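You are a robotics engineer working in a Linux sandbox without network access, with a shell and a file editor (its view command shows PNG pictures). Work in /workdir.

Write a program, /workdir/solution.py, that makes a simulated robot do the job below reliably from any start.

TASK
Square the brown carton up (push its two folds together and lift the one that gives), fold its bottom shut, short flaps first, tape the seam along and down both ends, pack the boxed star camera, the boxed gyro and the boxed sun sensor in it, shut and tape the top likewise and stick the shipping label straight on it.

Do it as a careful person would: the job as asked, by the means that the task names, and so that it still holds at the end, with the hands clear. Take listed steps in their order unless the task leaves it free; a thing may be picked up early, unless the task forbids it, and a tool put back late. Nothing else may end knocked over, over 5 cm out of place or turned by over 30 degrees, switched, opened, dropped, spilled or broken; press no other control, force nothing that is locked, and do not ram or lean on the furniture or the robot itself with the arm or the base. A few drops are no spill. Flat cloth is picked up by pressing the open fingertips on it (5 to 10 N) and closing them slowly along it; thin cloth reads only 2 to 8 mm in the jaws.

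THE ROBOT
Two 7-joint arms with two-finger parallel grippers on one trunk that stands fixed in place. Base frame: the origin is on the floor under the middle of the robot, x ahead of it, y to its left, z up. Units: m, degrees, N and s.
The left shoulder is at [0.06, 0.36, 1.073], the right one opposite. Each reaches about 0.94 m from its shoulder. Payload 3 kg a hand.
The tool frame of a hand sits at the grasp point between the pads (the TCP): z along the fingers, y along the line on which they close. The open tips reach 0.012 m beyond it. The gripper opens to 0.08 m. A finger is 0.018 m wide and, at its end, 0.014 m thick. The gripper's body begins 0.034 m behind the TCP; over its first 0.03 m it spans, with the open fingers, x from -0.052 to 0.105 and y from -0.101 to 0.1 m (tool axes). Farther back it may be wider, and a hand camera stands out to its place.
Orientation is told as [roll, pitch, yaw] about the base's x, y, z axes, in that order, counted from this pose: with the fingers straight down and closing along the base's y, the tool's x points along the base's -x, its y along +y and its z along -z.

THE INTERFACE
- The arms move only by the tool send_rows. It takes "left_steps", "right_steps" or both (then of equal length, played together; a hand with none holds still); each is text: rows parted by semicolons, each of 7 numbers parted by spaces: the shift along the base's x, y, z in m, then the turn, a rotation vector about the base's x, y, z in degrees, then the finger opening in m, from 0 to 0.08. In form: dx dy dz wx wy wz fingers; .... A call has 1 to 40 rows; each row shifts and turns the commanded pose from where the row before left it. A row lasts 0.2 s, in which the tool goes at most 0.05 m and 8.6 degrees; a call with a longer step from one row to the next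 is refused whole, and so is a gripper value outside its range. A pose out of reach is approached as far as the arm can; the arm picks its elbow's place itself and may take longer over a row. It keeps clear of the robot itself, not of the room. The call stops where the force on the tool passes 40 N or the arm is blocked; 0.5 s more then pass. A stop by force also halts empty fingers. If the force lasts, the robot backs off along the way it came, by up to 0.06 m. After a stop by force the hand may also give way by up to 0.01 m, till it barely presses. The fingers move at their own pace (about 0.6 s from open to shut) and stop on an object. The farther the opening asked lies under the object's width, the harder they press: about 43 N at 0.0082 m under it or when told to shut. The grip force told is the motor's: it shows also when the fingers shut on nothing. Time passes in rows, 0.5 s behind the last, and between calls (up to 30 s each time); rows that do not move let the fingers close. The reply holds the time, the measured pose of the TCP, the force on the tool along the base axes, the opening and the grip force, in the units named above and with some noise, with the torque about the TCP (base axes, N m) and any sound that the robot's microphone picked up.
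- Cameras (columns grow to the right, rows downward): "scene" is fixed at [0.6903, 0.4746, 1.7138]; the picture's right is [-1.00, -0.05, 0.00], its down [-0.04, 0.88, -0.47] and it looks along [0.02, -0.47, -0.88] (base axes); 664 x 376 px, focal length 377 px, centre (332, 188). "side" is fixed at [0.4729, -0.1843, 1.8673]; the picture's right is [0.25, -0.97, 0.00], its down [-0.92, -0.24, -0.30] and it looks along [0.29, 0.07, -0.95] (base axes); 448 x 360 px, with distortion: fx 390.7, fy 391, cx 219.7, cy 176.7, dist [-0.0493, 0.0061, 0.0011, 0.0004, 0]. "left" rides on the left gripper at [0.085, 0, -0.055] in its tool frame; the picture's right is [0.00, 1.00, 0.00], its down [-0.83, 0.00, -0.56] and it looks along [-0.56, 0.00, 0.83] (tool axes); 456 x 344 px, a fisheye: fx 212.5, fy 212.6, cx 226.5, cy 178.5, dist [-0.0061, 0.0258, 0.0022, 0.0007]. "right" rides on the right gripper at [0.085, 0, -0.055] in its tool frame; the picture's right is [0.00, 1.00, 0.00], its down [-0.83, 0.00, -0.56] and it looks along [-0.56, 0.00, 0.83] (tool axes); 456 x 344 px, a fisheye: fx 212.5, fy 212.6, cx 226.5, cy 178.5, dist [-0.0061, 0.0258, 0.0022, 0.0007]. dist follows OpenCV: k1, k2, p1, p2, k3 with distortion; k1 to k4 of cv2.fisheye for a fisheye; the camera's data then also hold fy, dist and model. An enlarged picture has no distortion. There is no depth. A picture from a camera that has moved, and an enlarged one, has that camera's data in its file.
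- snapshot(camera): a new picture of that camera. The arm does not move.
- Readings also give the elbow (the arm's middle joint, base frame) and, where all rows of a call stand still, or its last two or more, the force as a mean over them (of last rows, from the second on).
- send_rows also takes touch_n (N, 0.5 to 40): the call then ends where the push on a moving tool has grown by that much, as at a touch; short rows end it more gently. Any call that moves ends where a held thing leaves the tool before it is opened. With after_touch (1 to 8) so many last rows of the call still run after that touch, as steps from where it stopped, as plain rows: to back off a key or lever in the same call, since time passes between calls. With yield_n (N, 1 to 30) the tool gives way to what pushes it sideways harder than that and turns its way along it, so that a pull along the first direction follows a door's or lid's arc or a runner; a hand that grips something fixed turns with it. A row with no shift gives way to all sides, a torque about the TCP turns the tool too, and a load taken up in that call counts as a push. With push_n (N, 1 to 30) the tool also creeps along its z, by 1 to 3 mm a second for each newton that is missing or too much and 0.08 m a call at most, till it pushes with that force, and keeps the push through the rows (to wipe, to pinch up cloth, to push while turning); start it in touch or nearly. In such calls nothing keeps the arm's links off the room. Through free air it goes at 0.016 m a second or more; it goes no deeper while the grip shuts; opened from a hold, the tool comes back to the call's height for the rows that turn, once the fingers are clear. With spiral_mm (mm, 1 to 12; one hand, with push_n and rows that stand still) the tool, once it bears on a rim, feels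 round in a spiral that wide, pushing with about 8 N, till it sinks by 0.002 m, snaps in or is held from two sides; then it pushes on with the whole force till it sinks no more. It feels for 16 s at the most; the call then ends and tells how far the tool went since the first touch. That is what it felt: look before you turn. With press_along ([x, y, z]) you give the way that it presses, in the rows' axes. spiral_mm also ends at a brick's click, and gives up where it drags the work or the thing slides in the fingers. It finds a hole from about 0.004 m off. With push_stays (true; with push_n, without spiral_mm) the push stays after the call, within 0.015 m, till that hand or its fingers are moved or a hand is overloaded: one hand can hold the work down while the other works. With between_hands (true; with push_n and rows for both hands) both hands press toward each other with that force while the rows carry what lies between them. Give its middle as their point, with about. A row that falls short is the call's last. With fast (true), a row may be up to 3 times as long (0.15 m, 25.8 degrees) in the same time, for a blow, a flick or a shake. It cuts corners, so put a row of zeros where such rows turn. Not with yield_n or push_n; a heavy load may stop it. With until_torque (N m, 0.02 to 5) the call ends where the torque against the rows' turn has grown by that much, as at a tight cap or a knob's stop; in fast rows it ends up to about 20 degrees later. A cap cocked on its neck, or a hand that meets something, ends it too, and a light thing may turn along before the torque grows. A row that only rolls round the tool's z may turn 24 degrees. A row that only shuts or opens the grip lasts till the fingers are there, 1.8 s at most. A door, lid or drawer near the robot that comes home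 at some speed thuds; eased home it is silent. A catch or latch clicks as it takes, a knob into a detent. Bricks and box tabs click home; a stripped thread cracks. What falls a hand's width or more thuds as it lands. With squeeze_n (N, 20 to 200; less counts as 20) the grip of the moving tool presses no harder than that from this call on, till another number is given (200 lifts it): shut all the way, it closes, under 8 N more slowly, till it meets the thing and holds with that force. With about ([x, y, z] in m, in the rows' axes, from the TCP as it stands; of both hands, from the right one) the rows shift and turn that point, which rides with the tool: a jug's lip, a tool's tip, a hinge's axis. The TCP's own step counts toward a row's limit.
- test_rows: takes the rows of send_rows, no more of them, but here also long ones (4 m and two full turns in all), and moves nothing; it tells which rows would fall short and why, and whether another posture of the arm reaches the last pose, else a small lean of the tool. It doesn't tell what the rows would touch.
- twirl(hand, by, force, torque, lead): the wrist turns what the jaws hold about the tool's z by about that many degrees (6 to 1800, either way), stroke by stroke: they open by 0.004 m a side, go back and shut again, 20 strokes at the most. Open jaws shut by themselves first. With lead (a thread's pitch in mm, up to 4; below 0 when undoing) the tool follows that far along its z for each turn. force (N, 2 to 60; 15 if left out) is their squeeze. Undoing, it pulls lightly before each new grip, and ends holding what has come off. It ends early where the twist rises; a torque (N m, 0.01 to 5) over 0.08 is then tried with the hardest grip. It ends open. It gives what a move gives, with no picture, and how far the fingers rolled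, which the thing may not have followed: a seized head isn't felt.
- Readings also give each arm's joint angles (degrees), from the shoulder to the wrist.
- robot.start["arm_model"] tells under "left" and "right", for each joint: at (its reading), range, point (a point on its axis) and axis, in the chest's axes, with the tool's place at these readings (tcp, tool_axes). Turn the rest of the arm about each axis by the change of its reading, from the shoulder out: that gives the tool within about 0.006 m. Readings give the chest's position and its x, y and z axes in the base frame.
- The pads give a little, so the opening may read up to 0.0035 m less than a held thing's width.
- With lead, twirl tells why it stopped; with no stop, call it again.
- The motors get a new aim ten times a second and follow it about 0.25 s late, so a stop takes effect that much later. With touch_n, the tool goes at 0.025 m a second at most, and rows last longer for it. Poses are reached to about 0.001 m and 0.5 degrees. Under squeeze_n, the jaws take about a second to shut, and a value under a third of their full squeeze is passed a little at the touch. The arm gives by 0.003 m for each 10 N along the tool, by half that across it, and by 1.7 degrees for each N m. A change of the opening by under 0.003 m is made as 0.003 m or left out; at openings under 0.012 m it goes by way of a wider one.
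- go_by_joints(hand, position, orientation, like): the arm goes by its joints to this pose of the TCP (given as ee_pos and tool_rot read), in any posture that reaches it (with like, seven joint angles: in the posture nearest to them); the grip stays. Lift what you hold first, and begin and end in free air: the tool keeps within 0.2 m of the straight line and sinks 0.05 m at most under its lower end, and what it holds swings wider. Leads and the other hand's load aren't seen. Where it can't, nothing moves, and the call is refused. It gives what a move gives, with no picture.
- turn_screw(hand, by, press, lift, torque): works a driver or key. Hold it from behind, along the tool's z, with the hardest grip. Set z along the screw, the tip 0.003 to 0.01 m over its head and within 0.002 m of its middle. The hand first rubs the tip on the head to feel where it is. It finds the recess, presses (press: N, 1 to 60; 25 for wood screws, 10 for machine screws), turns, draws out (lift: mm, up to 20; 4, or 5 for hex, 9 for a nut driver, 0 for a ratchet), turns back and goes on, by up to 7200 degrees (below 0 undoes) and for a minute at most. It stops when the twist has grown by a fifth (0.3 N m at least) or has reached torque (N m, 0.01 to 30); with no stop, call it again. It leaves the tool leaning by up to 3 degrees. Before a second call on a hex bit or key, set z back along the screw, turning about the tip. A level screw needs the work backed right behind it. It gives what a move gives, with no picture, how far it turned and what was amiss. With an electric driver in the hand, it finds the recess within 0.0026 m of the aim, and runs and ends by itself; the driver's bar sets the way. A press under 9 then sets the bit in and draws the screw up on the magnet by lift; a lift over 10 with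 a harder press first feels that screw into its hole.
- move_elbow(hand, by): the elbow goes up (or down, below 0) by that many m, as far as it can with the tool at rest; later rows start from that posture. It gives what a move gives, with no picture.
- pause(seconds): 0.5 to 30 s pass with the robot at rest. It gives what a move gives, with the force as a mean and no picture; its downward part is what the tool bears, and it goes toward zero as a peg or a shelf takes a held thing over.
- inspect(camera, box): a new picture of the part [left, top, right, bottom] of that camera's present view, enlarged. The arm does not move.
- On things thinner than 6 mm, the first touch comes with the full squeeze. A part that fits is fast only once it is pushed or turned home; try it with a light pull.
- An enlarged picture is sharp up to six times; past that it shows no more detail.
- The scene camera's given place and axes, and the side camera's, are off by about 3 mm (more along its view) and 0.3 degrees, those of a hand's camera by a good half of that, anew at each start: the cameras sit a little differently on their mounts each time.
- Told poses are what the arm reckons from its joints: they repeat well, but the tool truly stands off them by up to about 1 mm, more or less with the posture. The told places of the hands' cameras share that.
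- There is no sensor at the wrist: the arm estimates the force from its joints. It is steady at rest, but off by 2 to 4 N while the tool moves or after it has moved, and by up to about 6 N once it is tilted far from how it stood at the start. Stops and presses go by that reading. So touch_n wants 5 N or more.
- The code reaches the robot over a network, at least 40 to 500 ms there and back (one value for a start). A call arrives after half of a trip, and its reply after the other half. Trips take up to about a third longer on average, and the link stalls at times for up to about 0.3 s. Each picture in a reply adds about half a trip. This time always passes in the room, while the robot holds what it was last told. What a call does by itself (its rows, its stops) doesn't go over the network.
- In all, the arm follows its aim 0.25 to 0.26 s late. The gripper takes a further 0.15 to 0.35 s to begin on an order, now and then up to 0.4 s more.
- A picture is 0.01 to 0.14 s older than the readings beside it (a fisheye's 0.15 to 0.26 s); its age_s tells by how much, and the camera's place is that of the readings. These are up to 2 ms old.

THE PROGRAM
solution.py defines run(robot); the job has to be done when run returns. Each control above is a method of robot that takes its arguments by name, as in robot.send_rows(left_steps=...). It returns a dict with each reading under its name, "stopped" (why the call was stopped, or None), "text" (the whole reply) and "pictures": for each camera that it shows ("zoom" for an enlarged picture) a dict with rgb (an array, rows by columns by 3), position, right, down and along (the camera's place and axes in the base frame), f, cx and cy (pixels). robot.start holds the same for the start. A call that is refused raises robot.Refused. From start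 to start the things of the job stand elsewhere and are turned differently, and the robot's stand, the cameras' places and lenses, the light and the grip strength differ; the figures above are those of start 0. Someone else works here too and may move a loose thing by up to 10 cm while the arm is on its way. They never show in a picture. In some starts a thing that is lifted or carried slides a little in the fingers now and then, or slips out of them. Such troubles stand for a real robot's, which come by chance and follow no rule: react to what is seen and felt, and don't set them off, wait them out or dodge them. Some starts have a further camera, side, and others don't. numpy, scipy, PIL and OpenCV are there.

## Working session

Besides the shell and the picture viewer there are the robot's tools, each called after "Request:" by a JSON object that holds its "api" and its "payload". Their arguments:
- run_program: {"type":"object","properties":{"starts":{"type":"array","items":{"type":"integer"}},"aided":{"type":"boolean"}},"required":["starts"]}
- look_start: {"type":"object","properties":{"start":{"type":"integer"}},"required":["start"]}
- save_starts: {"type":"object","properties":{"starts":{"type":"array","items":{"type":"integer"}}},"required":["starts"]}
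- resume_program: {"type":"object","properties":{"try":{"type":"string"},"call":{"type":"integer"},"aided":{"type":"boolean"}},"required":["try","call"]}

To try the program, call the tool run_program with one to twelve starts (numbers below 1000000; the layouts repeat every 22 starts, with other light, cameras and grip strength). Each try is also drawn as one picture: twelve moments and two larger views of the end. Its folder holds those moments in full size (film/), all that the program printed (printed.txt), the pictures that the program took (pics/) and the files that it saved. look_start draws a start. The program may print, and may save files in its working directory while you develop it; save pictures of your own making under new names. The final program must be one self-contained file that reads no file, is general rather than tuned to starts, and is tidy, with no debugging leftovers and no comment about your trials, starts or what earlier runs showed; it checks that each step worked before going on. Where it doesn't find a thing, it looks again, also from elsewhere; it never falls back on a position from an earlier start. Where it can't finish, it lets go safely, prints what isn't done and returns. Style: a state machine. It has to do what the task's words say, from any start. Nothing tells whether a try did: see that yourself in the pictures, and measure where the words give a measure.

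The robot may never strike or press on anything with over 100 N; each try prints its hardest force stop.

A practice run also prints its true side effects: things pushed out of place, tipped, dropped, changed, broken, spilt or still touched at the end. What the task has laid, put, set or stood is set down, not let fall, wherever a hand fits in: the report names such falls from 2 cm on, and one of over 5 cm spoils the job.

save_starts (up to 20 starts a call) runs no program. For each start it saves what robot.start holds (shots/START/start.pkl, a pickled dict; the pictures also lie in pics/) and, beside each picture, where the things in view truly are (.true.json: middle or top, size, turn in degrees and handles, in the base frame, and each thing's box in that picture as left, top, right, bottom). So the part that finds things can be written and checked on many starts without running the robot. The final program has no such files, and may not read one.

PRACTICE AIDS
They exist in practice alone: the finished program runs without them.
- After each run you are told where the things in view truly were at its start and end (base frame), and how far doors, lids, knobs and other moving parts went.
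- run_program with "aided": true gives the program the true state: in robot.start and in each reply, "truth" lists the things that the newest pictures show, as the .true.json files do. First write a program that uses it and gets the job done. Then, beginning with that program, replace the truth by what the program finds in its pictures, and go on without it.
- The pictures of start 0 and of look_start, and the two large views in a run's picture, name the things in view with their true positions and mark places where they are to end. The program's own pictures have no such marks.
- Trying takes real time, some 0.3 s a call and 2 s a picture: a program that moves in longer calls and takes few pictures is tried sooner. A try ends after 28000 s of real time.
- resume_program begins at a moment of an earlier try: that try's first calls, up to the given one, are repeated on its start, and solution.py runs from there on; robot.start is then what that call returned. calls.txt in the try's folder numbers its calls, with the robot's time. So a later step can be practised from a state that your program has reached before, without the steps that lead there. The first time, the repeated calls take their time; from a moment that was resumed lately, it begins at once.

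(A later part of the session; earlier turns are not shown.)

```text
check_squared: the carton does not stand as it should
check_squared: the carton does not stand as it should
check_squared: the carton does not stand as it should
check_squared: the carton does not stand as it should
check_squared: the carton does not stand as it should
chec

start 886: the program ran to its end; ended at 675 s after 357 calls; force stops 0; side effects: none; picture: runs/083_start886/film.png
truly, at the start (base frame, m): brown carton middle [0.737, 0.115, 0.742], turned -90.0 degrees; boxed star camera middle [0.68, -0.398, 0.761], turned 142.0 degrees; brown carton inside top [0.692, 0.115, 0.818], turned -90.0 degrees; boxed gyro middle [0.656, 0.356, 0.76], turned -163.0 degrees; boxed sun sensor middle [0.916, 0.161, 0.756], turned 80.0 degrees; shipping label middle [0.792, 0.43, 0.815], turned -90.0 degrees; brown carton back bottom flap middle [0.648, -0.035, 0.751], turned to 0.0 degrees (shut 90.0, open 0.0); brown carton back wall middle [0.737, -0.035, 0.751], turned to 178.0 degrees (shut 90.0, open 0.0); brown carton front bottom flap middle [0.648, 0.115, 0.742], turned to 0.0 degrees (shut 90.0, open 0.0); brown carton left bottom flap middle [0.652, 0.15, 0.748], turned to 0.0 degrees (shut 90.0, open 0.0); red tape gun middle [0.751, -0.248, 0.769], turned 5.0 degrees; label feeder middle [0.818, 0.43, 0.777], turned -90.0 degrees; brown carton back top flap middle [0.826, -0.035, 0.751], turned to 0.0 degrees (shut 90.0, open 0.0); brown carton left wall middle [0.737, 0.15, 0.748], turned to 2.0 degrees (shut 90.0, open 0.0); brown carton front top flap middle [0.826, 0.115, 0.742], turned to 0.0 degrees (shut 90.0, open 0.0); brown carton left top flap middle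 [0.822, 0.15, 0.748], turned to 0.0 degrees (shut 90.0, open 0.0)
truly, at the end (base frame, m): brown carton middle [0.626, -0.092, 0.792], turned 162.0 degrees; boxed star camera middle [0.653, 0.001, 0.804], turned -107.0 degrees; brown carton inside top [0.65, -0.019, 0.748], turned 162.0 degrees; boxed gyro middle [0.658, 0.017, 0.763], turned -107.0 degrees; boxed sun sensor middle [0.638, -0.049, 0.761], turned 162.0 degrees; shipping label middle [0.63, -0.041, 0.845], turned -109.0 degrees; label feeder middle [0.818, 0.43, 0.777], turned -90.0 degrees; red tape gun middle [0.751, -0.249, 0.769], turned 6.0 degrees
truly, parts that move: brown carton back bottom flap turns from 90 (shut) to 0 (open) degrees: 0 at the start, 0 to 90.3 on the way, 90 at the end; brown carton back wall turns from 90 (shut) to 0 (open) degrees: 178 at the start, 46.1 to 178 on the way, 92.6 at the end; brown carton front bottom flap turns from 90 (shut) to 0 (open) degrees: 0 at the start, 0 to 90.3 on the way, 90 at the end; brown carton left bottom flap turns from 90 (shut) to 0 (open) degrees: 0 at the start, 0 to 150.8 on the way, 89.7 at the end; brown carton back top flap turns from 90 (shut) to 0 (open) degrees: 0 at the start, -63.5 to 90.4 on the way, 90.2 at the end; brown carton left wall turns from 90 (shut) to 0 (open) degrees: 2 at the start, 2 to 133.9 on the way, 87.4 at the end; brown carton front top flap turns from 90 (shut) to 0 (open) degrees: 0 at the start, -63.7 to 90.3 on the way, 90.3 at the end; brown carton left top flap turns from 90 (shut) to 0 (open) degrees: 0 at the start, 0 to 156.3 on the way, 91.3 at the end
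last state finish t=674
LABEL [ 0.6469 -0.0172 70.875   5.9688 90.     90.     90.75   89.8125 -0.0298  0.0075  2.1562] truth:

start 888: the program ran to its end; ended at 741 s after 348 calls; force stops 0; side effects: none; picture: runs/083_start888/film.png
truly, at the start (base frame, m): brown carton middle [0.701, 0.09, 0.742], turned -96.0 degrees; boxed star camera middle [0.809, -0.468, 0.761], turned 83.0 degrees; brown carton inside top [0.656, 0.094, 0.818], turned -96.0 degrees; boxed gyro middle [0.648, 0.376, 0.76], turned 156.0 degrees; boxed sun sensor middle [0.815, 0.308, 0.756], turned 49.0 degrees; shipping label middle [0.85, 0.455, 0.815], turned -112.0 degrees; brown carton back bottom flap middle [0.597, -0.05, 0.751], turned to 0.0 degrees (shut 90.0, open 0.0); brown carton back wall middle [0.685, -0.059, 0.751], turned to 178.0 degrees (shut 90.0, open 0.0); brown carton front bottom flap middle [0.612, 0.099, 0.742], turned to 0.0 degrees (shut 90.0, open 0.0); brown carton left bottom flap middle [0.62, 0.133, 0.748], turned to 0.0 degrees (shut 90.0, open 0.0); brown carton back top flap middle [0.774, -0.069, 0.751], turned to 0.0 degrees (shut 90.0, open 0.0); brown carton left wall middle [0.704, 0.125, 0.748], turned to 2.0 degrees (shut 90.0, open 0.0); red tape gun middle [0.742, -0.25, 0.769], turned 16.0 degrees; brown carton front top flap middle [0.789, 0.08, 0.742], turned to 0.0 degrees (shut 90.0, open 0.0); label feeder middle [0.874, 0.446, 0.777], turned -112.0 degrees; brown carton left top flap middle [0.789, 0.116, 0.748], turned to 0.0 degrees (shut 90.0, open 0.0)
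truly, at the end (base frame, m): brown carton middle [0.631, -0.103, 0.792], turned 162.0 degrees; boxed star camera middle [0.655, -0.011, 0.804], turned 73.0 degrees; brown carton inside top [0.654, -0.03, 0.748], turned 162.0 degrees; boxed gyro middle [0.661, 0.008, 0.763], turned -108.0 degrees; boxed sun sensor middle [0.642, -0.055, 0.761], turned 163.0 degrees; shipping label middle [0.633, -0.047, 0.845], turned -109.0 degrees; red tape gun middle [0.742, -0.25, 0.769], turned 17.0 degrees; brown carton front top flap middle [0.642, -0.066, 0.843], turned to 90.2 degrees (shut 90.0, open 0.0)
truly, parts that move: brown carton back bottom flap turns from 90 (shut) to 0 (open) degrees: 0 at the start, 0 to 90.3 on the way, 90 at the end; brown carton back wall turns from 90 (shut) to 0 (open) degrees: 178 at the start, 47.4 to 178 on the way, 92.6 at the end; brown carton front bottom flap turns from 90 (shut) to 0 (open) degrees: 0 at the start, -1.9 to 90.3 on the way, 90 at the end; brown carton left bottom flap turns from 90 (shut) to 0 (open) degrees: 0 at the start, 0 to 155.9 on the way, 89.7 at the end; brown carton back top flap turns from 90 (shut) to 0 (open) degrees: 0 at the start, -63.8 to 90.4 on the way, 90.2 at the end; brown carton left wall turns from 90 (shut) to 0 (open) degrees: 2 at the start, 2 to 132.6 on the way, 87.4 at the end; brown carton front top flap turns from 90 (shut) to 0 (open) degrees: 0 at the start, -63.3 to 90.3 on the way, 90.2 at the end; brown carton left top flap turns from 90 (shut) to 0 (open) degrees: 0 at the start, 0 to 155.4 on the way, 91 at the end
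last state finish t=741
LABEL [ 0.6525 -0.0251 71.3125  5.0938 90.     90.     90.0625 90.0625 -0.0258  0.0097 -0.1875] truth:

start 889: the program ran to its end; ended at 876 s after 478 calls; force stops 0; side effects: pk label is still touched; pk label does not stay where it was left; picture: runs/083_start889/film.png
truly, at the start (base frame, m): brown carton middle [0.721, 0.109, 0.742], turned -91.0 degrees; boxed star camera middle [0.763, -0.388, 0.761], turned 18.0 degrees; brown carton inside top [0.676, 0.11, 0.818], turned -91.0 degrees; boxed gyro middle [0.68, 0.309, 0.76], turned 67.0 degrees; boxed sun sensor middle [0.891, 0.26, 0.756], turned -160.0 degrees; shipping label middle [0.816, 0.442, 0.815], turned -85.0 degrees; brown carton back bottom flap middle [0.628, -0.038, 0.751], turned to 0.0 degrees (shut 90.0, open 0.0); brown carton back wall middle [0.717, -0.04, 0.751], turned to 178.0 degrees (shut 90.0, open 0.0); brown carton front bottom flap middle [0.632, 0.112, 0.742], turned to 0.0 degrees (shut 90.0, open 0.0); brown carton left bottom flap middle [0.637, 0.147, 0.748], turned to 0.0 degrees (shut 90.0, open 0.0); red tape gun middle [0.701, -0.213, 0.769], turned 0.0 degrees; brown carton left wall middle [0.722, 0.144, 0.748], turned to 2.0 degrees (shut 90.0, open 0.0); brown carton back top flap middle [0.806, -0.043, 0.751], turned to 0.0 degrees (shut 90.0, open 0.0); label feeder middle [0.842, 0.444, 0.777], turned -85.0 degrees; brown carton left top flap middle [0.807, 0.142, 0.748], turned to 0.0 degrees (shut 90.0, open 0.0); brown carton front top flap middle [0.81, 0.107, 0.742], turned to 0.0 degrees (shut 90.0, open 0.0)
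truly, at the end (base frame, m): brown carton middle [0.638, -0.063, 0.792], turned 164.0 degrees; boxed star camera middle [0.657, 0.03, 0.804], turned 74.0 degrees; brown carton inside top [0.658, 0.01, 0.748], turned 164.0 degrees; boxed gyro middle [0.663, 0.048, 0.763], turned 74.0 degrees; boxed sun sensor middle [0.645, -0.02, 0.761], turned 163.0 degrees; shipping label middle [0.573, 0.399, 1.054], turned 0.0 degrees; red tape gun middle [0.701, -0.211, 0.769], turned 0.0 degrees; label feeder middle [0.842, 0.444, 0.777], turned -85.0 degrees
truly, parts that move: brown carton back bottom flap turns from 90 (shut) to 0 (open) degrees: 0 at the start, 0 to 90.3 on the way, 90 at the end; brown carton back wall turns from 90 (shut) to 0 (open) degrees: 178 at the start, 46.1 to 178 on the way, 92.6 at the end; brown carton front bottom flap turns from 90 (shut) to 0 (open) degrees: 0 at the start, -0.1 to 90.3 on the way, 90 at the end; brown carton left bottom flap turns from 90 (shut) to 0 (open) degrees: 0 at the start, 0 to 155.6 on the way, 89.7 at the end; brown carton left wall turns from 90 (shut) to 0 (open) degrees: 2 at the start, 2 to 133.9 on the way, 87.4 at the end; brown carton back top flap turns from 90 (shut) to 0 (open) degrees: 0 at the start, -62.6 to 90.4 on the way, 90.3 at the end; brown carton left top flap turns from 90 (shut) to 0 (open) degrees: 0 at the start, 0 to 155 on the way, 90.5 at the end; brown carton front top flap turns from 90 (shut) to 0 (open) degrees: 0 at the start, -63.6 to 90.3 on the way, 90.2 at the end
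last state lay_label t=876
pack: the fingers have met something on their way to the star camera
lay_label: a pose is out of reach
lay_label: a pose is out of reach
lay_label: a pose is out of reach
lay_label: a pose is out of reach
lay_label: a pose is out of reach
lay_label: a pose is out of reach
lay_label: a pose is out of reach
lay_label: a pose is out of reach
Not done: label

start 891: the program ran to its end; ended at 798 s after 406 calls; force stops 1, the hardest at 40 N; side effects: none; picture: runs/083_start891/film.png
truly, at the start (base frame, m): brown carton middle [0.737, 0.115, 0.742], turned -90.0 degrees; boxed star camera middle [0.705, -0.443, 0.761], turned 97.0 degrees; brown carton inside top [0.692, 0.115, 0.818], turned -90.0 degrees; boxed gyro middle [0.738, 0.281, 0.76], turned -35.0 degrees; boxed sun sensor middle [0.914, 0.247, 0.756], turned -46.0 degrees; shipping label middle [0.792, 0.43, 0.815], turned -90.0 degrees; brown carton back bottom flap middle [0.648, -0.035, 0.751], turned to 0.0 degrees (shut 90.0, open 0.0); red tape gun middle [0.751, -0.248, 0.769], turned 5.0 degrees; brown carton back wall middle [0.737, -0.035, 0.751], turned to 178.0 degrees (shut 90.0, open 0.0); brown carton left bottom flap middle [0.652, 0.15, 0.748], turned to 0.0 degrees (shut 90.0, open 0.0); brown carton back top flap middle [0.826, -0.035, 0.751], turned to 0.0 degrees (shut 90.0, open 0.0); brown carton front bottom flap middle [0.648, 0.115, 0.742], turned to 0.0 degrees (shut 90.0, open 0.0); label feeder middle [0.818, 0.43, 0.777], turned -90.0 degrees
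truly, at the end (base frame, m): brown carton middle [0.631, -0.093, 0.792], turned 163.0 degrees; boxed star camera middle [0.656, 0.003, 0.804], turned -107.0 degrees; brown carton inside top [0.654, -0.02, 0.748], turned 163.0 degrees; boxed gyro middle [0.659, 0.018, 0.763], turned 73.0 degrees; boxed sun sensor middle [0.64, -0.047, 0.761], turned 162.0 degrees; shipping label middle [0.63, -0.042, 0.845], turned -108.0 degrees; label feeder middle [0.818, 0.43, 0.777], turned -90.0 degrees; red tape gun middle [0.752, -0.245, 0.769], turned 6.0 degrees
truly, parts that move: brown carton back bottom flap turns from 90 (shut) to 0 (open) degrees: 0 at the start, 0 to 90.3 on the way, 90 at the end; brown carton back wall turns from 90 (shut) to 0 (open) degrees: 178 at the start, 46.5 to 178 on the way, 92.6 at the end; brown carton left bottom flap turns from 90 (shut) to 0 (open) degrees: 0 at the start, 0 to 160.2 on the way, 90.4 at the end; brown carton back top flap turns from 90 (shut) to 0 (open) degrees: 0 at the start, -63.9 to 90.4 on the way, 90.2 at the end; brown carton front bottom flap turns from 90 (shut) to 0 (open) degrees: 0 at the start, -2.2 to 90.4 on the way, 90 at the end; brown carton left wall turns from 90 (shut) to 0 (open) degrees: 2 at the start, 2 to 133.5 on the way, 87.4 at the end; brown carton left top flap turns from 90 (shut) to 0 (open) degrees: 0 at the start, 0 to 157.1 on the way, 91.8 at the end; brown carton front top flap turns from 90 (shut) to 0 (open) degrees: 0 at the start, -63.4 to 90.4 on the way, 90.3 at the end
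last state finish t=798
pack: stopped in row 11 (left hand): the held thing left the tool; the commanded pose is now the measured one
LABEL [ 0.6499 -0.0154 71.875   6.2812 90.     90.     90.5625 90.     -0.0306  0.0109  0.    ] truth:

start 892: the program ran to its end; ended at 822 s after 382 calls; force stops 0; side effects: none; picture: runs/083_start892/film.png
truly, at the start (base frame, m): brown carton middle [0.704, 0.085, 0.742], turned -99.0 degrees; boxed star camera middle [0.769, -0.459, 0.761], turned -98.0 degrees; brown carton inside top [0.66, 0.093, 0.818], turned -99.0 degrees; boxed gyro middle [0.706, 0.288, 0.76], turned -85.0 degrees; boxed sun sensor middle [0.875, 0.275, 0.756], turned -145.0 degrees; shipping label middle [0.873, 0.45, 0.815], turned -68.0 degrees; brown carton right bottom flap middle [0.589, -0.083, 0.744], turned to -0.0 degrees (shut 90.0, open 0.0); brown carton back bottom flap middle [0.591, -0.048, 0.751], turned to 0.0 degrees (shut 90.0, open 0.0); brown carton back wall middle [0.679, -0.062, 0.751], turned to 178.0 degrees (shut 90.0, open 0.0); red tape gun middle [0.73, -0.256, 0.769], turned 5.0 degrees; brown carton left bottom flap middle [0.626, 0.134, 0.748], turned to 0.0 degrees (shut 90.0, open 0.0); brown carton back top flap middle [0.767, -0.077, 0.751], turned to 0.0 degrees (shut 90.0, open 0.0); brown carton front bottom flap middle [0.616, 0.1, 0.742], turned to 0.0 degrees (shut 90.0, open 0.0); brown carton left wall middle [0.709, 0.12, 0.748], turned to 2.0 degrees (shut 90.0, open 0.0)
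truly, at the end (base frame, m): brown carton middle [0.628, -0.104, 0.792], turned 162.0 degrees; boxed star camera middle [0.654, -0.009, 0.804], turned -107.0 degrees; brown carton inside top [0.652, -0.03, 0.748], turned 162.0 degrees; boxed gyro middle [0.659, 0.007, 0.763], turned 72.0 degrees; boxed sun sensor middle [0.64, -0.058, 0.761], turned 163.0 degrees; shipping label middle [0.63, -0.053, 0.845], turned -109.0 degrees; red tape gun middle [0.73, -0.256, 0.769], turned 5.0 degrees; brown carton front top flap middle [0.64, -0.067, 0.843], turned to 90.3 degrees (shut 90.0, open 0.0)
truly, parts that move: brown carton right bottom flap turns from 90 (shut) to 0 (open) degrees: -0 at the start, -0 to 158 on the way, 89.8 at the end; brown carton back bottom flap turns from 90 (shut) to 0 (open) degrees: 0 at the start, 0 to 90.3 on the way, 90 at the end; brown carton back wall turns from 90 (shut) to 0 (open) degrees: 178 at the start, 46.3 to 178 on the way, 92.6 at the end; brown carton left bottom flap turns from 90 (shut) to 0 (open) degrees: 0 at the start, 0 to 152.8 on the way, 89.7 at the end; brown carton back top flap turns from 90 (shut) to 0 (open) degrees: 0 at the start, -63.1 to 90.4 on the way, 90.2 at the end; brown carton front bottom flap turns from 90 (shut) to 0 (open) degrees: 0 at the start, -1.8 to 90.3 on the way, 90 at the end; brown carton left wall turns from 90 (shut) to 0 (open) degrees: 2 at the start, 2 to 133.7 on the way, 87.4 at the end; brown carton left top flap turns from 90 (shut) to 0 (open) degrees: 0 at the start, 0 to 156.4 on the way, 91.4 at the end
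last state finish t=821
make_room: stopped in row 7 (right hand): the held thing left the tool; the commanded pose is now the measured one
LABEL [ 0.65   -0.027  71.0625  6.9062 90.     90.     90.     90.9375 -0.0325  0.0095 -0.8438] truth:
```

```bash
cd /workdir; grep -A40 "STATE square_up" runs/083_start885/log.txt | grep -v truth: | cut -c1-290 | head -32; grep -m3 -A1 "find lying" runs/083_start885/log.txt | cut -c1-300; echo; grep -A22 "STATE take_label" runs/083_start889/log.txt | cut -c1-300 | grep -v "^ truth"; grep -A40 -m1 "STATE lay_label" runs/083_start889/log.txt | cut -c1-330 | grep -v "^ truth"; grep -B2 -A2 "limit" runs/083_start891/log.txt | cut -c1-260
```

```text
STATE square_up call 43 t=64 wall=92
 [44 67s] travel:1483 send | L [0.756 0.1035 0.8981] F[-1 -2 1] g0.0398/0 q[ 16 49 13 71 -35 69 -66] | R [ 0.6422 -0.2774 0.9004] F[ 2 0 -2] g0.04/0 q[ 13 25 1 109 -23 60 -46]
 [45 67s] square_up:1823 snap left
 [46 67s] square_up:1823 snap right
 [47 69s] square_up:1828 send | L [0.7567 0.103 0.7695] F[0 1 2] g0.0398/0 q[ 18 62 11 67 -37 60 -62] | R [ 0.6448 -0.2777 0.771 ] F[ 0 -1 0] g0.04/0 q[ 12 40 0 107 -26 48 -41]
 [48 71s] square_up:1829 send | L [0.7551 0.0966 0.758 ] F[1 7 0] g0.04/0 q[ 19 64 10 65 -37 60 -61] | R [ 0.6462 -0.2704 0.7584] F[-3 -7 3] g0.0401/0 q[ 13 42 0 105 -26 48 -41]
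 [49 75s] square_up:1830 send | L [0.6604 0.1452 0.7545] F[-2 -2 2] g0.04/1 q[ -8 48 26 106 -20 28 -63] | R [ 0.6605 -0.2517 0.757 ] F[ 0 0 -1] g0.04/0 q[ 5 41 6 109 -26 35 -58]
 [50 76s] square_up:1831 send | L [0.6618 0.141 0.7544] F[-4 20 1] g0.0398/0 q[ -7 48 26 106 -20 29 -62] | R [ 0.6615 -0.2476 0.7571] F[ 1 -21 3] g0.04/0 q[ 5 41 7 108 -26 35 -58]
 [51 85s] square_up:1834 send | L [0.66 0.1346 0.8996] F[ 0 1 -2] g0.04/0 q[-38 44 56 114 -3 32 -80] | R [ 0.6606 -0.0706 0.9112] F[ 1 -4 0] g0.04/0 q[ 16 33 14 95 -18 57 -52]
 [52 86s] square_up:1834 send | L [0.6609 0.1326 0.9099] F[-2 3 0] g0.0398/0 q[-39 44 58 114 -2 33 -80] | R [ 0.6607 -0.0637 0.9133] F[ 2 -3 2] g0.04/0 q[ 15 33 15 96 -16 55 -53]
 TEXT stopped in row 3 (right hand): the force on the tool passed its limit at 40 N (the readings are from after the stop); the commanded pose is now the measured one
square_up: stopped in row 3 (right hand): the force on the tool passed its limit at 40 N (the readings are from after the stop); the commanded pose is now the measured one
STATE recover call 52 t=86 wall=124
 [53 88s] free_hands:2210 paus
 [54 90s] free_hands:2215 send | L [0.6606 0.1325 0.9097] F[-2 2 -1] g0.0545/0 q[-39 44 58 114 -2 33 -80]
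 [55 91s] free_hands:2215 send | R [ 0.6614 -0.0639 0.9133] F[ 1 -3 4] g0.0549/0 q[ 14 33 15 96 -16 55 -53]
 [56 93s] free_hands:2215 send | L [0.6606 0.1438 0.9496] F[-3 1 -4] g0.0547/0 q[-43 40 62 114 0 37 -80] | R [ 0.6611 -0.0619 0.9569] F[ 1 -1 -3] g0.0549/0 q[ 14 30 16 94 -15 60 -54]
 [57 94s] free_hands:2215 send | L [0.6601 0.1439 1.0698] F[-2 0 -2] g0.0547/0 q[-51 31 72 109 6 50 -78] | R [ 0.6607 -0.0618 1.0693] F[ 1 0 -2] g0.0549/0 q[ 14 24 17 86 -12 74 -56]
 [58 98s] look_from:1487 send | L [0.6701 0.2691 1.0999] F[-2 -1 0] g0.0797/0 q[-33 15 46 100 -11 70 16] | R [ 0.6706 -0.2202 1.0985] F[ 2 0 -1] g0.0799/0 q[10 13 4 98 -1 70 14]
 [59 98s] look_from:1490 snap left
 [60 98s] look_from:1490 snap right
 [61 102s] look_from:1487 send | L [0.6199 0.4502 1.1497] F[-2 0 0] g0.0797/0 q[-46 1 37 106 -1 73 -9] | R [ 0.6197 -0.4503 1.1503] F[ 0 0 -1] g0.0799/0 q[ -3 1 -6 106 0 73 -9]
 [62 102s] look_from:1490 snap left
 [63 102s] look_from:1490 snap right
STATE set_right call 63 t=102 wall=149
STATE check_squared call 63 t=102 wall=149
 [64 105s] look_from:1487 send | L [0.5748 0.2342 1.14 ] F[ 0 0 -1] g0.0797/0 q[-35 -12 43 119 18 66 -67] | R [ 0.5752 -0.1936 1.1398] F[ 1 -1 -1] g0.0799/0 q[ 11 -7 4 118 9 63 -56]
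 [65 105s] look_from:1490 snap left
 [66 105s] look_from:1490 snap right
    find lying: None fits [(0.81, 0.91, [0.666, -0.002, -0.5, 98.75])] truth: 
    find lying: None fits [(0.81, 0.91, [0.666, -0.001, -1.25, 98.0])] truth: 
    find lying: None fits [(0.8, 0.9, [0.666, -0.007, -1.812, 99.75])] truth: 
    find lying: None fits [(0.81, 0.91, [0.668, -0.001, -1.562, 98.0])] truth: 

STATE take_label call 405 t=774 wall=1264
 [406 777s] travel:1483 send | R [ 0.5498 -0.4202 1.0997] F[0 0 0] g0.0799/0 q[ -8 -11 1 126 0 64 -7]
 [407 781s] look_from:1487 send | L [0.7622 0.444 0.9605] F[1 0 2] g0.0799/0 q[ 0 34 -8 87 5 59 -10]
 [408 781s] look_from:1490 snap left
    find label feeder: [0.816  0.4458 5.125 ] fits [(0.81, 0.65)] truth: 
 [409 783s] travel:1483 send | L [0.7207 0.4455 1.0695] F[0 0 1] g0.0799/0 q[ 0 21 -9 91 4 68 -9]
 [410 786s] travel:1483 go_b | L [0.715 0.4296 1.0693] F[ 0 -1 3] g0.0799/0 q[-12 9 11 119 -92 36 3]
 [411 789s] travel:1483 send | L [0.7147 0.43 0.851 ] F[ 1 -2 2] g0.03/0 q[ -11 33 11 116 -117 44 32]
 [412 790s] take_label:2137 send | L [0.73 0.4317 0.8246] F[ 0 -2 2] g0.03/0 q[ -11 38 10 111 -119 44 33]
 [413 792s] take_label:2138 send | L [0.7702 0.4356 0.8374] F[ 2 -3 3] g0.03/0 q[ -11 41 10 103 -115 42 27]
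 [414 794s] take_label:2139 send | L [0.7693 0.4356 0.8369] F[-2 -2 2] g0.0004/34 q[ -11 41 10 103 -115 42 27]
 [415 798s] take_label:2141 send | L [0.6702 0.426 0.8954] F[ 0 -2 1] g0.0004/34 q[ -11 21 10 126 -114 41 29]
STATE lay_label call 415 t=798 wall=1294
lay_label: a pose is out of reach
STATE recover call 415 t=798 wall=1294
 [416 799s] free_hands:2210 paus
 [417 801s] free_hands:2215 send | R [ 0.5497 -0.42 1.1 ] F[1 0 1] g0.0799/0 q[ -8 -11 1 126 0 64 -7]
 [418 802s] free_hands:2215 send | L [0.6702 0.4261 0.9209] F[ 1 -2 2] g0.0004/35 q[ -11 18 10 126 -111 40 26] | R [ 0.5495 -0.4201 1.1453] F[0 0 1] g0.0799/0 q[ -8 -12 1 121 0 71 -7]
 [419 804s] free_hands:2215 send | L [0.6701 0.4266 1.0692] F[ 0 -2 2] g0.0004/34 q[-12 2 10 128 -90 34 2] | R [ 0.5496 -0.42 1.1452] F[0 0 1] g0.0799/0 q[ -8 -12 1 121 0 71 -7]
STATE lay_label call 415 t=798 wall=1294
lay_label: a pose is out of reach
STATE recover call 415 t=798 wall=1294
 [416 799s] free_hands:2210 paus
 [417 801s] free_hands:2215 send | R [ 0.5497 -0.42 1.1 ] F[1 0 1] g0.0799/0 q[ -8 -11 1 126 0 64 -7]
 [418 802s] free_hands:2215 send | L [0.6702 0.4261 0.9209] F[ 1 -2 2] g0.0004/35 q[ -11 18 10 126 -111 40 26] | R [ 0.5495 -0.4201 1.1453] F[0 0 1] g0.0799/0 q[ -8 -12 1 121 0 71 -7]
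 [419 804s] free_hands:2215 send | L [0.6701 0.4266 1.0692] F[ 0 -2 2] g0.0004/34 q[-12 2 10 128 -90 34 2] | R [ 0.5496 -0.42 1.1452] F[0 0 1] g0.0799/0 q[ -8 -12 1 121 0 71 -7]
STATE set_right call 419 t=804 wall=1307
STATE check_laid call 419 t=804 wall=1307
 [420 810s] look_from:1487 send | L [0.5694 0.2275 1.1393] F[ 0 -1 0] g0.0004/34 q[ 4 -9 8 120 10 64 -61] | R [ 0.5691 -0.1999 1.1397] F[2 0 0] g0.0799/0 q[ 8 -8 7 119 10 64 -57]
 [421 810s] look_from:1490 snap left
 [422 810s] look_from:1490 snap right
    find top: [ 0.6553  0.0141 75.      3.5938 90.     90.     89.8125 87.1875] fits [(0.97, 0.94)] truth: 
STATE lay_label call 422 t=810 wall=1320
lay_label: a pose is out of reach
STATE recover call 422 t=810 wall=1320
 [423 812s] free_hands:2210 paus
 [424 813s] free_hands:2215 send | R [ 0.5693 -0.1998 1.1398] F[2 0 1] g0.0799/0 q[ 8 -8 7 119 10 64 -57]
 [425 815s] free_hands:2215 send | L [0.569 0.2277 1.1642] F[1 0 2] g0.0004/34 q[ 4 -10 7 117 10 68 -60] | R [ 0.5683 -0.2029 1.1844] F[0 1 1] g0.0799/0 q[ 8 -9 6 114 9 70 -56]
 [426 816s] free_hands:2215 send | L [0.569 0.2277 1.1642] F[1 0 2] g0.0004/34 q[ 4 -10 7 117 10 68 -60] | R [ 0.5683 -0.2026 1.1842] F[0 2 0] g0.0799/0 q[ 8 -9 6 114 9 70 -56]
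STATE set_right call 426 t=816 wall=1330
STATE check_laid call 426 t=816 wall=1330
 [427 817s] look_from:1487 send | L [0.5697 0.2286 1.1391] F[2 0 2] g0.0004/34 q[ 4 -9 8 120 10 64 -61] | R [ 0.5698 -0.1993 1.1394] F[1 1 0] g0.0799/0 q[ 8 -8 6 119 9 64 -57]
 [428 817s] look_from:1490 snap left
 [429 817s] look_from:1490 snap right
    find top: [ 0.6553  0.0146 74.5     4.5938 90.     90.     89.8125 87.75  ] fits [(0.98, 0.94)] truth: 
STATE lay_label call 429 t=817 wall=1335
lay_label: a pose is out of reach
STATE recover call 429 t=817 wall=1335
 [430 819s] free_hands:2210 paus
 [431 820s] free_hands:2215 send | R [ 0.5703 -0.1995 1.1392] F[1 1 0] g0.0799/0 q[ 8 -8 6 119 9 63 -57]
 [432 823s] free_hands:2215 send | L [0.5698 0.2283 1.1645] F[1 1 2] g0.0004/34 q[ 4 -10 7 117 10 68 -60] | R [ 0.5693 -0.203 1.1834] F[1 2 0] g0.0799/0 q[ 8 -9 6 114 9 70 -57]
 [433 824s] free_hands:2215 send | L [0.5698 0.2283 1.1645] F[1 1 2] g0.0004/35 q[ 4 -10 7 117 10 68 -60] | R [ 0.5693 -0.203 1.1835] F[1 2 0] g0.0799/0 q[ 8 -9 6 114 9 70 -57]
STATE set_right call 433 t=824 wall=1346
STATE check_laid call 433 t=824 wall=1346
 [434 825s] look_from:1487 send | L [0.5705 0.2289 1.1396] F[-1 0 1] g0.0004/34 q[ 4 -9 7 120 10 64 -61] | R [ 0.5705 -0.1991 1.1396] F[2 0 0] g0.0799/0 q[ 8 -8 6 119 9 64 -57]
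 [435 825s] look_from:1490 snap left
 [436 825s] look_from:1490 snap right
    find top: [ 0.6553  0.0156 74.      4.3438 90.     90.     89.8125 87.5625] fits [(0.97, 0.94)] truth: 
STATE lay_label call 436 t=825 wall=1353
lay_label: a pose is out of reach
 truth: 
 [55 105s] square_up:1835 send | L [0.6613 0.1412 0.8855] F[-2 2 0] g0.0394/0 q[-34 43 52 114 6 32 -88] | R [ 0.6595 -0.0764 0.9102] F[ 0 -3 2] g0.0398/0 q[ 14 34 16 95 -20 58 -51]
 TEXT stopped in row 5 (left hand): the force on the tool passed its limit at 40 N (the readings are from after the stop); the commanded pose is now the measured one
 truth: 
 [56 112s] square_up:1835 send | L [0.66 0.1621 0.7712] F[-2 1 1] g0.0394/0 q[-25 52 40 111 0 24 -88] | R [ 0.6608 -0.1468 0.9082] F[ 1 -2 -1] g0.0398/0 q[ 14 31 12 99 -27 62 -50]
```

View /workdir/runs/083_start885/film.png

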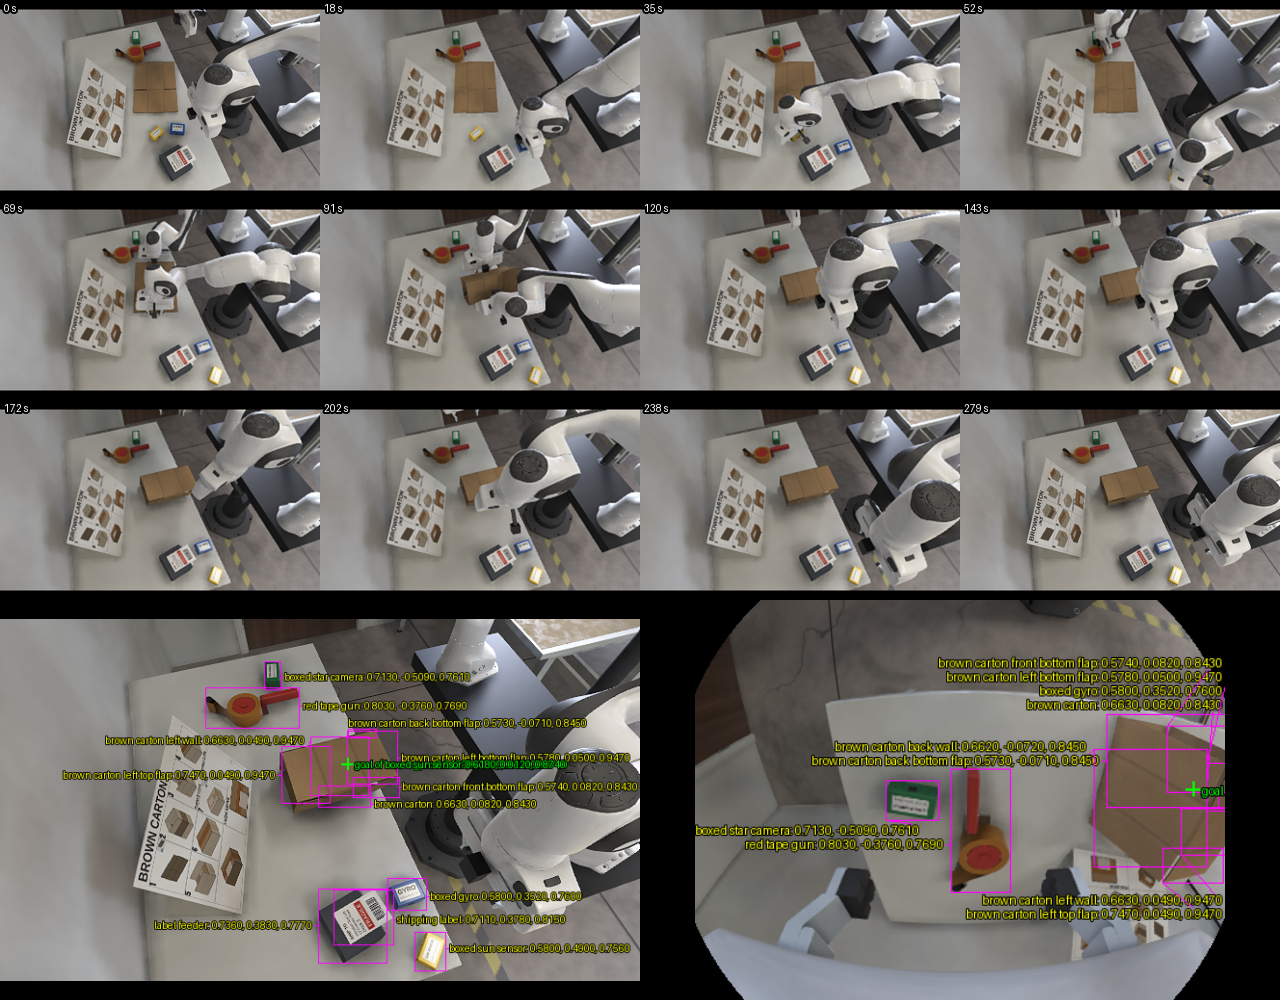

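```bash
cd /workdir && for f in runs/0[5-8]*/log.txt; do grep -B2 "passed its limit" $f | grep -E "square_up:[0-9]|TEXT" | sed "s|^|$(echo $f | cut -d/ -f2) |" | cut -c1-230; done | grep -A1 "square_up:" | grep -v "^--"; grep -l "STATE square_up" runs/0[5-8]*/log.txt | wc -l; sed -n 135,215p src/5_paths.py; grep -n "def leaning" -A6 src/1_base.py
```

```text
051_start4  [40 80s] square_up:1553 send | L [0.6608 0.139 0.8911] F[1 1 0] g0.0403 q[-37 45 56 114 -1 32 -82] | R [ 0.66 -0.0731 0.9097] F[ 0 -2 1] g0.0399 q[ 15 34 14 95 -19 58 -52]
051_start4  TEXT stopped in row 4 (left hand): the force on the tool passed its limit at 40 N (the readings are from after the stop); the commanded pose is now the measured one
067_start29  [38 69s] square_up:1716 send | L [0.66 0.1428 0.8686] F[3 4 3] g0.0398 q[-34 44 51 114 -2 30 -81] | R [ 0.6601 -0.0934 0.9141] F[ 1 -3 2] g0.0398 q[ 18 33 11 95 -21 61 -51]
067_start29  TEXT stopped in row 37 (right hand): the force on the tool passed its limit at 40 N (the readings are from after the stop); the commanded pose is now the measured one
073_start110  [53 100s] square_up:1736 send | L [0.661 0.1405 0.887 ] F[ 0 2 -1] g0.0398/0 q[-37 45 55 114 -1 32 -83] | R [ 0.6599 -0.0747 0.9095] F[1 0 2] g0.04/0 q[ 12 34 18 96 -21 58 -50]
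073_start110  TEXT stopped in row 4 (left hand): the force on the tool passed its limit at 40 N (the readings are from after the stop); the commanded pose is now the measured one
077_start239  [66 142s] square_up:1818 send | L [0.6626 0.1425 0.8866] F[2 2 0] g0.0399/0 q[-36 44 54 114 2 32 -85] | R [ 0.6603 -0.0765 0.9098] F[ 1 -1 2] g0.0399/1 q[ 8 35 22 95 -24 59 -48]
077_start239  TEXT stopped in row 5 (left hand): the force on the tool passed its limit at 40 N (the readings are from after the stop); the commanded pose is now the measured one
078_start451  [73 154s] square_up:1823 send | L [0.662 0.1429 0.881 ] F[-2 0 -1] g0.0397/0 q[-34 43 51 114 6 31 -88] | R [ 0.6612 -0.0798 0.9105] F[-1 0 3] g0.04/0 q[ 16 33 13 95 -19 58 -52]
078_start451  TEXT stopped in row 5 (left hand): the force on the tool passed its limit at 40 N (the readings are from after the stop); the commanded pose is now the measured one
083_start885  [52 86s] square_up:1834 send | L [0.6609 0.1326 0.9099] F[-2 3 0] g0.0398/0 q[-39 44 58 114 -2 33 -80] | R [ 0.6607 -0.0637 0.9133] F[ 2 -3 2] g0.04/0 q[ 15 33 15 96 -16 55 -53]
083_start885  TEXT stopped in row 3 (right hand): the force on the tool passed its limit at 40 N (the readings are from after the stop); the commanded pose is now the measured one
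083_start891  [55 105s] square_up:1835 send | L [0.6613 0.1412 0.8855] F[-2 2 0] g0.0394/0 q[-34 43 52 114 6 32 -88] | R [ 0.6595 -0.0764 0.9102] F[ 0 -3 2] g0.0398/0 q[ 14 34 16 95 -20 58 -51]
083_start891  TEXT stopped in row 5 (left hand): the force on the tool passed its limit at 40 N (the readings are from after the stop); the commanded pose is now the measured one
84
    return Pose(origin + M @ GUN_GRIP, leaning(-M[:, 0]), grip)


def tipping_up(x):
    """The poses that tip the gun up while the table bears its nose: lifted level, it may swing in the jaws."""
    (origin, M), grip = gun_frame(x), gun_grip(x, 0.0)
    corner = origin + M @ GUN_CORNER
    turns = [M @ rot_y(22 * share) @ rot_x(38 * share) @ M.T for share in (0.25, 0.5, 0.75, 1)]
    return [Pose(corner + turn @ (grip.p - corner), turn @ grip.R, 0.0) for turn in turns]


def taping_pose(top, M, along, up, angle):
    """The gun's roller at this place on the seam's plane, with the gun's nose swung forward by the angle."""
    nose, side = M[:, 1] * sin(angle) - UP * cos(angle), -M[:, 1] * cos(angle) - UP * sin(angle)
    R = np.column_stack([-nose, side, np.cross(-nose, side)])
    return Pose(top + M[:, 1] * along + UP * up - R @ GUN_ROLLER, R, 0.0)


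def box_grip(name, x, toward, lean, overhang, grip):
    """The fingers on a box's sides near its top, with its middle behind them by the overhang."""
    return Pose(placed(x, x[4] + box_size(name, x)[2] - 0.006)[0] + toward * overhang, leaning(toward, lean), grip)


class BoxGrip(namedtuple("BoxGrip", "hand turn lean overhang roll")):
    """A way to hold a box: the hand's turn against the box's length, its lean, and its place along the box.

    A hand that is rolled toward one finger reaches farther.
    """

    def width(self, name, x):
        return box_size(name, x)[0 if self.turn % 180 else 1]

    def pose(self, name, x):
        toward, opening = rot_z(x[2] + self.turn)[:, 0], min(self.width(name, x) + 0.022, OPEN)
        level = rolled(box_grip(name, x, toward, self.lean, self.overhang, opening), self.roll)
        middle, M, _ = box_blocks(name, x)[0]
        tilt = M @ rot_z(-x[2])
        return Pose(middle + tilt @ (level.p - middle), tilt @ level.R, opening)

    def way(self, name, x):
        """The poses on the way down to the box. Where it barely fits, one finger goes first and nudges it."""
        pose = self.pose(name, x)
        if pose.grip - self.width(name, x) > 0.008:
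            return [shifted(pose, box_blocks(name, x)[0].R[:, 2] * 0.045), pose]
        across = pose.R[:, 1]
        first = shifted(rolled(pose, 11), UP * 0.018 - across * 0.003)
        return [shifted(first, UP * 0.03 - across * 0.005), shifted(first, across * -0.005),
                shifted(first, across * 0.005), shifted(pose, UP * 0.01 + across * 0.005),
                shifted(pose, across * 0.0025)]

    def unease(self, name, x):
        return abs(self.lean) / 30 + abs(self.overhang) * 40 + abs(self.roll) / 7 + 3 * (self.width(name, x) > 0.072)


def rolled(pose, angle):
    """The pose tipped so that the finger on the positive side is the higher one."""
    turn = Rotation.from_rotvec(np.cross(pose.R[:, 1], UP) * angle, degrees=True).as_matrix()
    return pose._replace(R=turn @ pose.R)


def packing_grips(name):
    way = PACKING[name]
    return [BoxGrip(hand, turn + 90 * way.long_grip, way.lean, way.overhang, 0) for hand in HANDS for turn in (0, 180)]


def moving_grips(name, x):
    length, width, _ = box_size(name, x)
    spans = {0: length, 180: length, **({90: width, 270: width} if length < OPEN else {})}
    return [BoxGrip(hand, turn, lean, side * (span / 2 - 0.012), roll) for hand in HANDS for turn, span in spans.items()
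            for lean in range(-50, 51, 10) for side in (-1, 0, 1)
            for roll in ((0,) if turn % 180 or lean else (0, -15, 15))]


def tumbling_grips(name, x):
    """Grips on a top edge of a box that is on its side or end, each with what it becomes once the box is tipped on.

    A box goes from its side to its end, and from its end to lying flat.
    """
    length, width, height = box_size(name, x)
    turns, span = ((0, 180), length) if x[3] == ON_SIDE else ((90, 270), width)
    return {BoxGrip(hand, turn, lean, side * (0.006 - span / 2), 0):
89:def leaning(toward, lean=0):
90-    """Fingers down with the camera's side toward a level direction, then tilted so that this side comes up."""
91-    return rot_z(heading(toward) + 180) @ rot_y(lean) @ FINGERS_DOWN
92-
93-
94-def shifted(pose, by, grip=None):
95-    return Pose(pose.p + by, pose.R, pose.grip if grip is None else grip)
```

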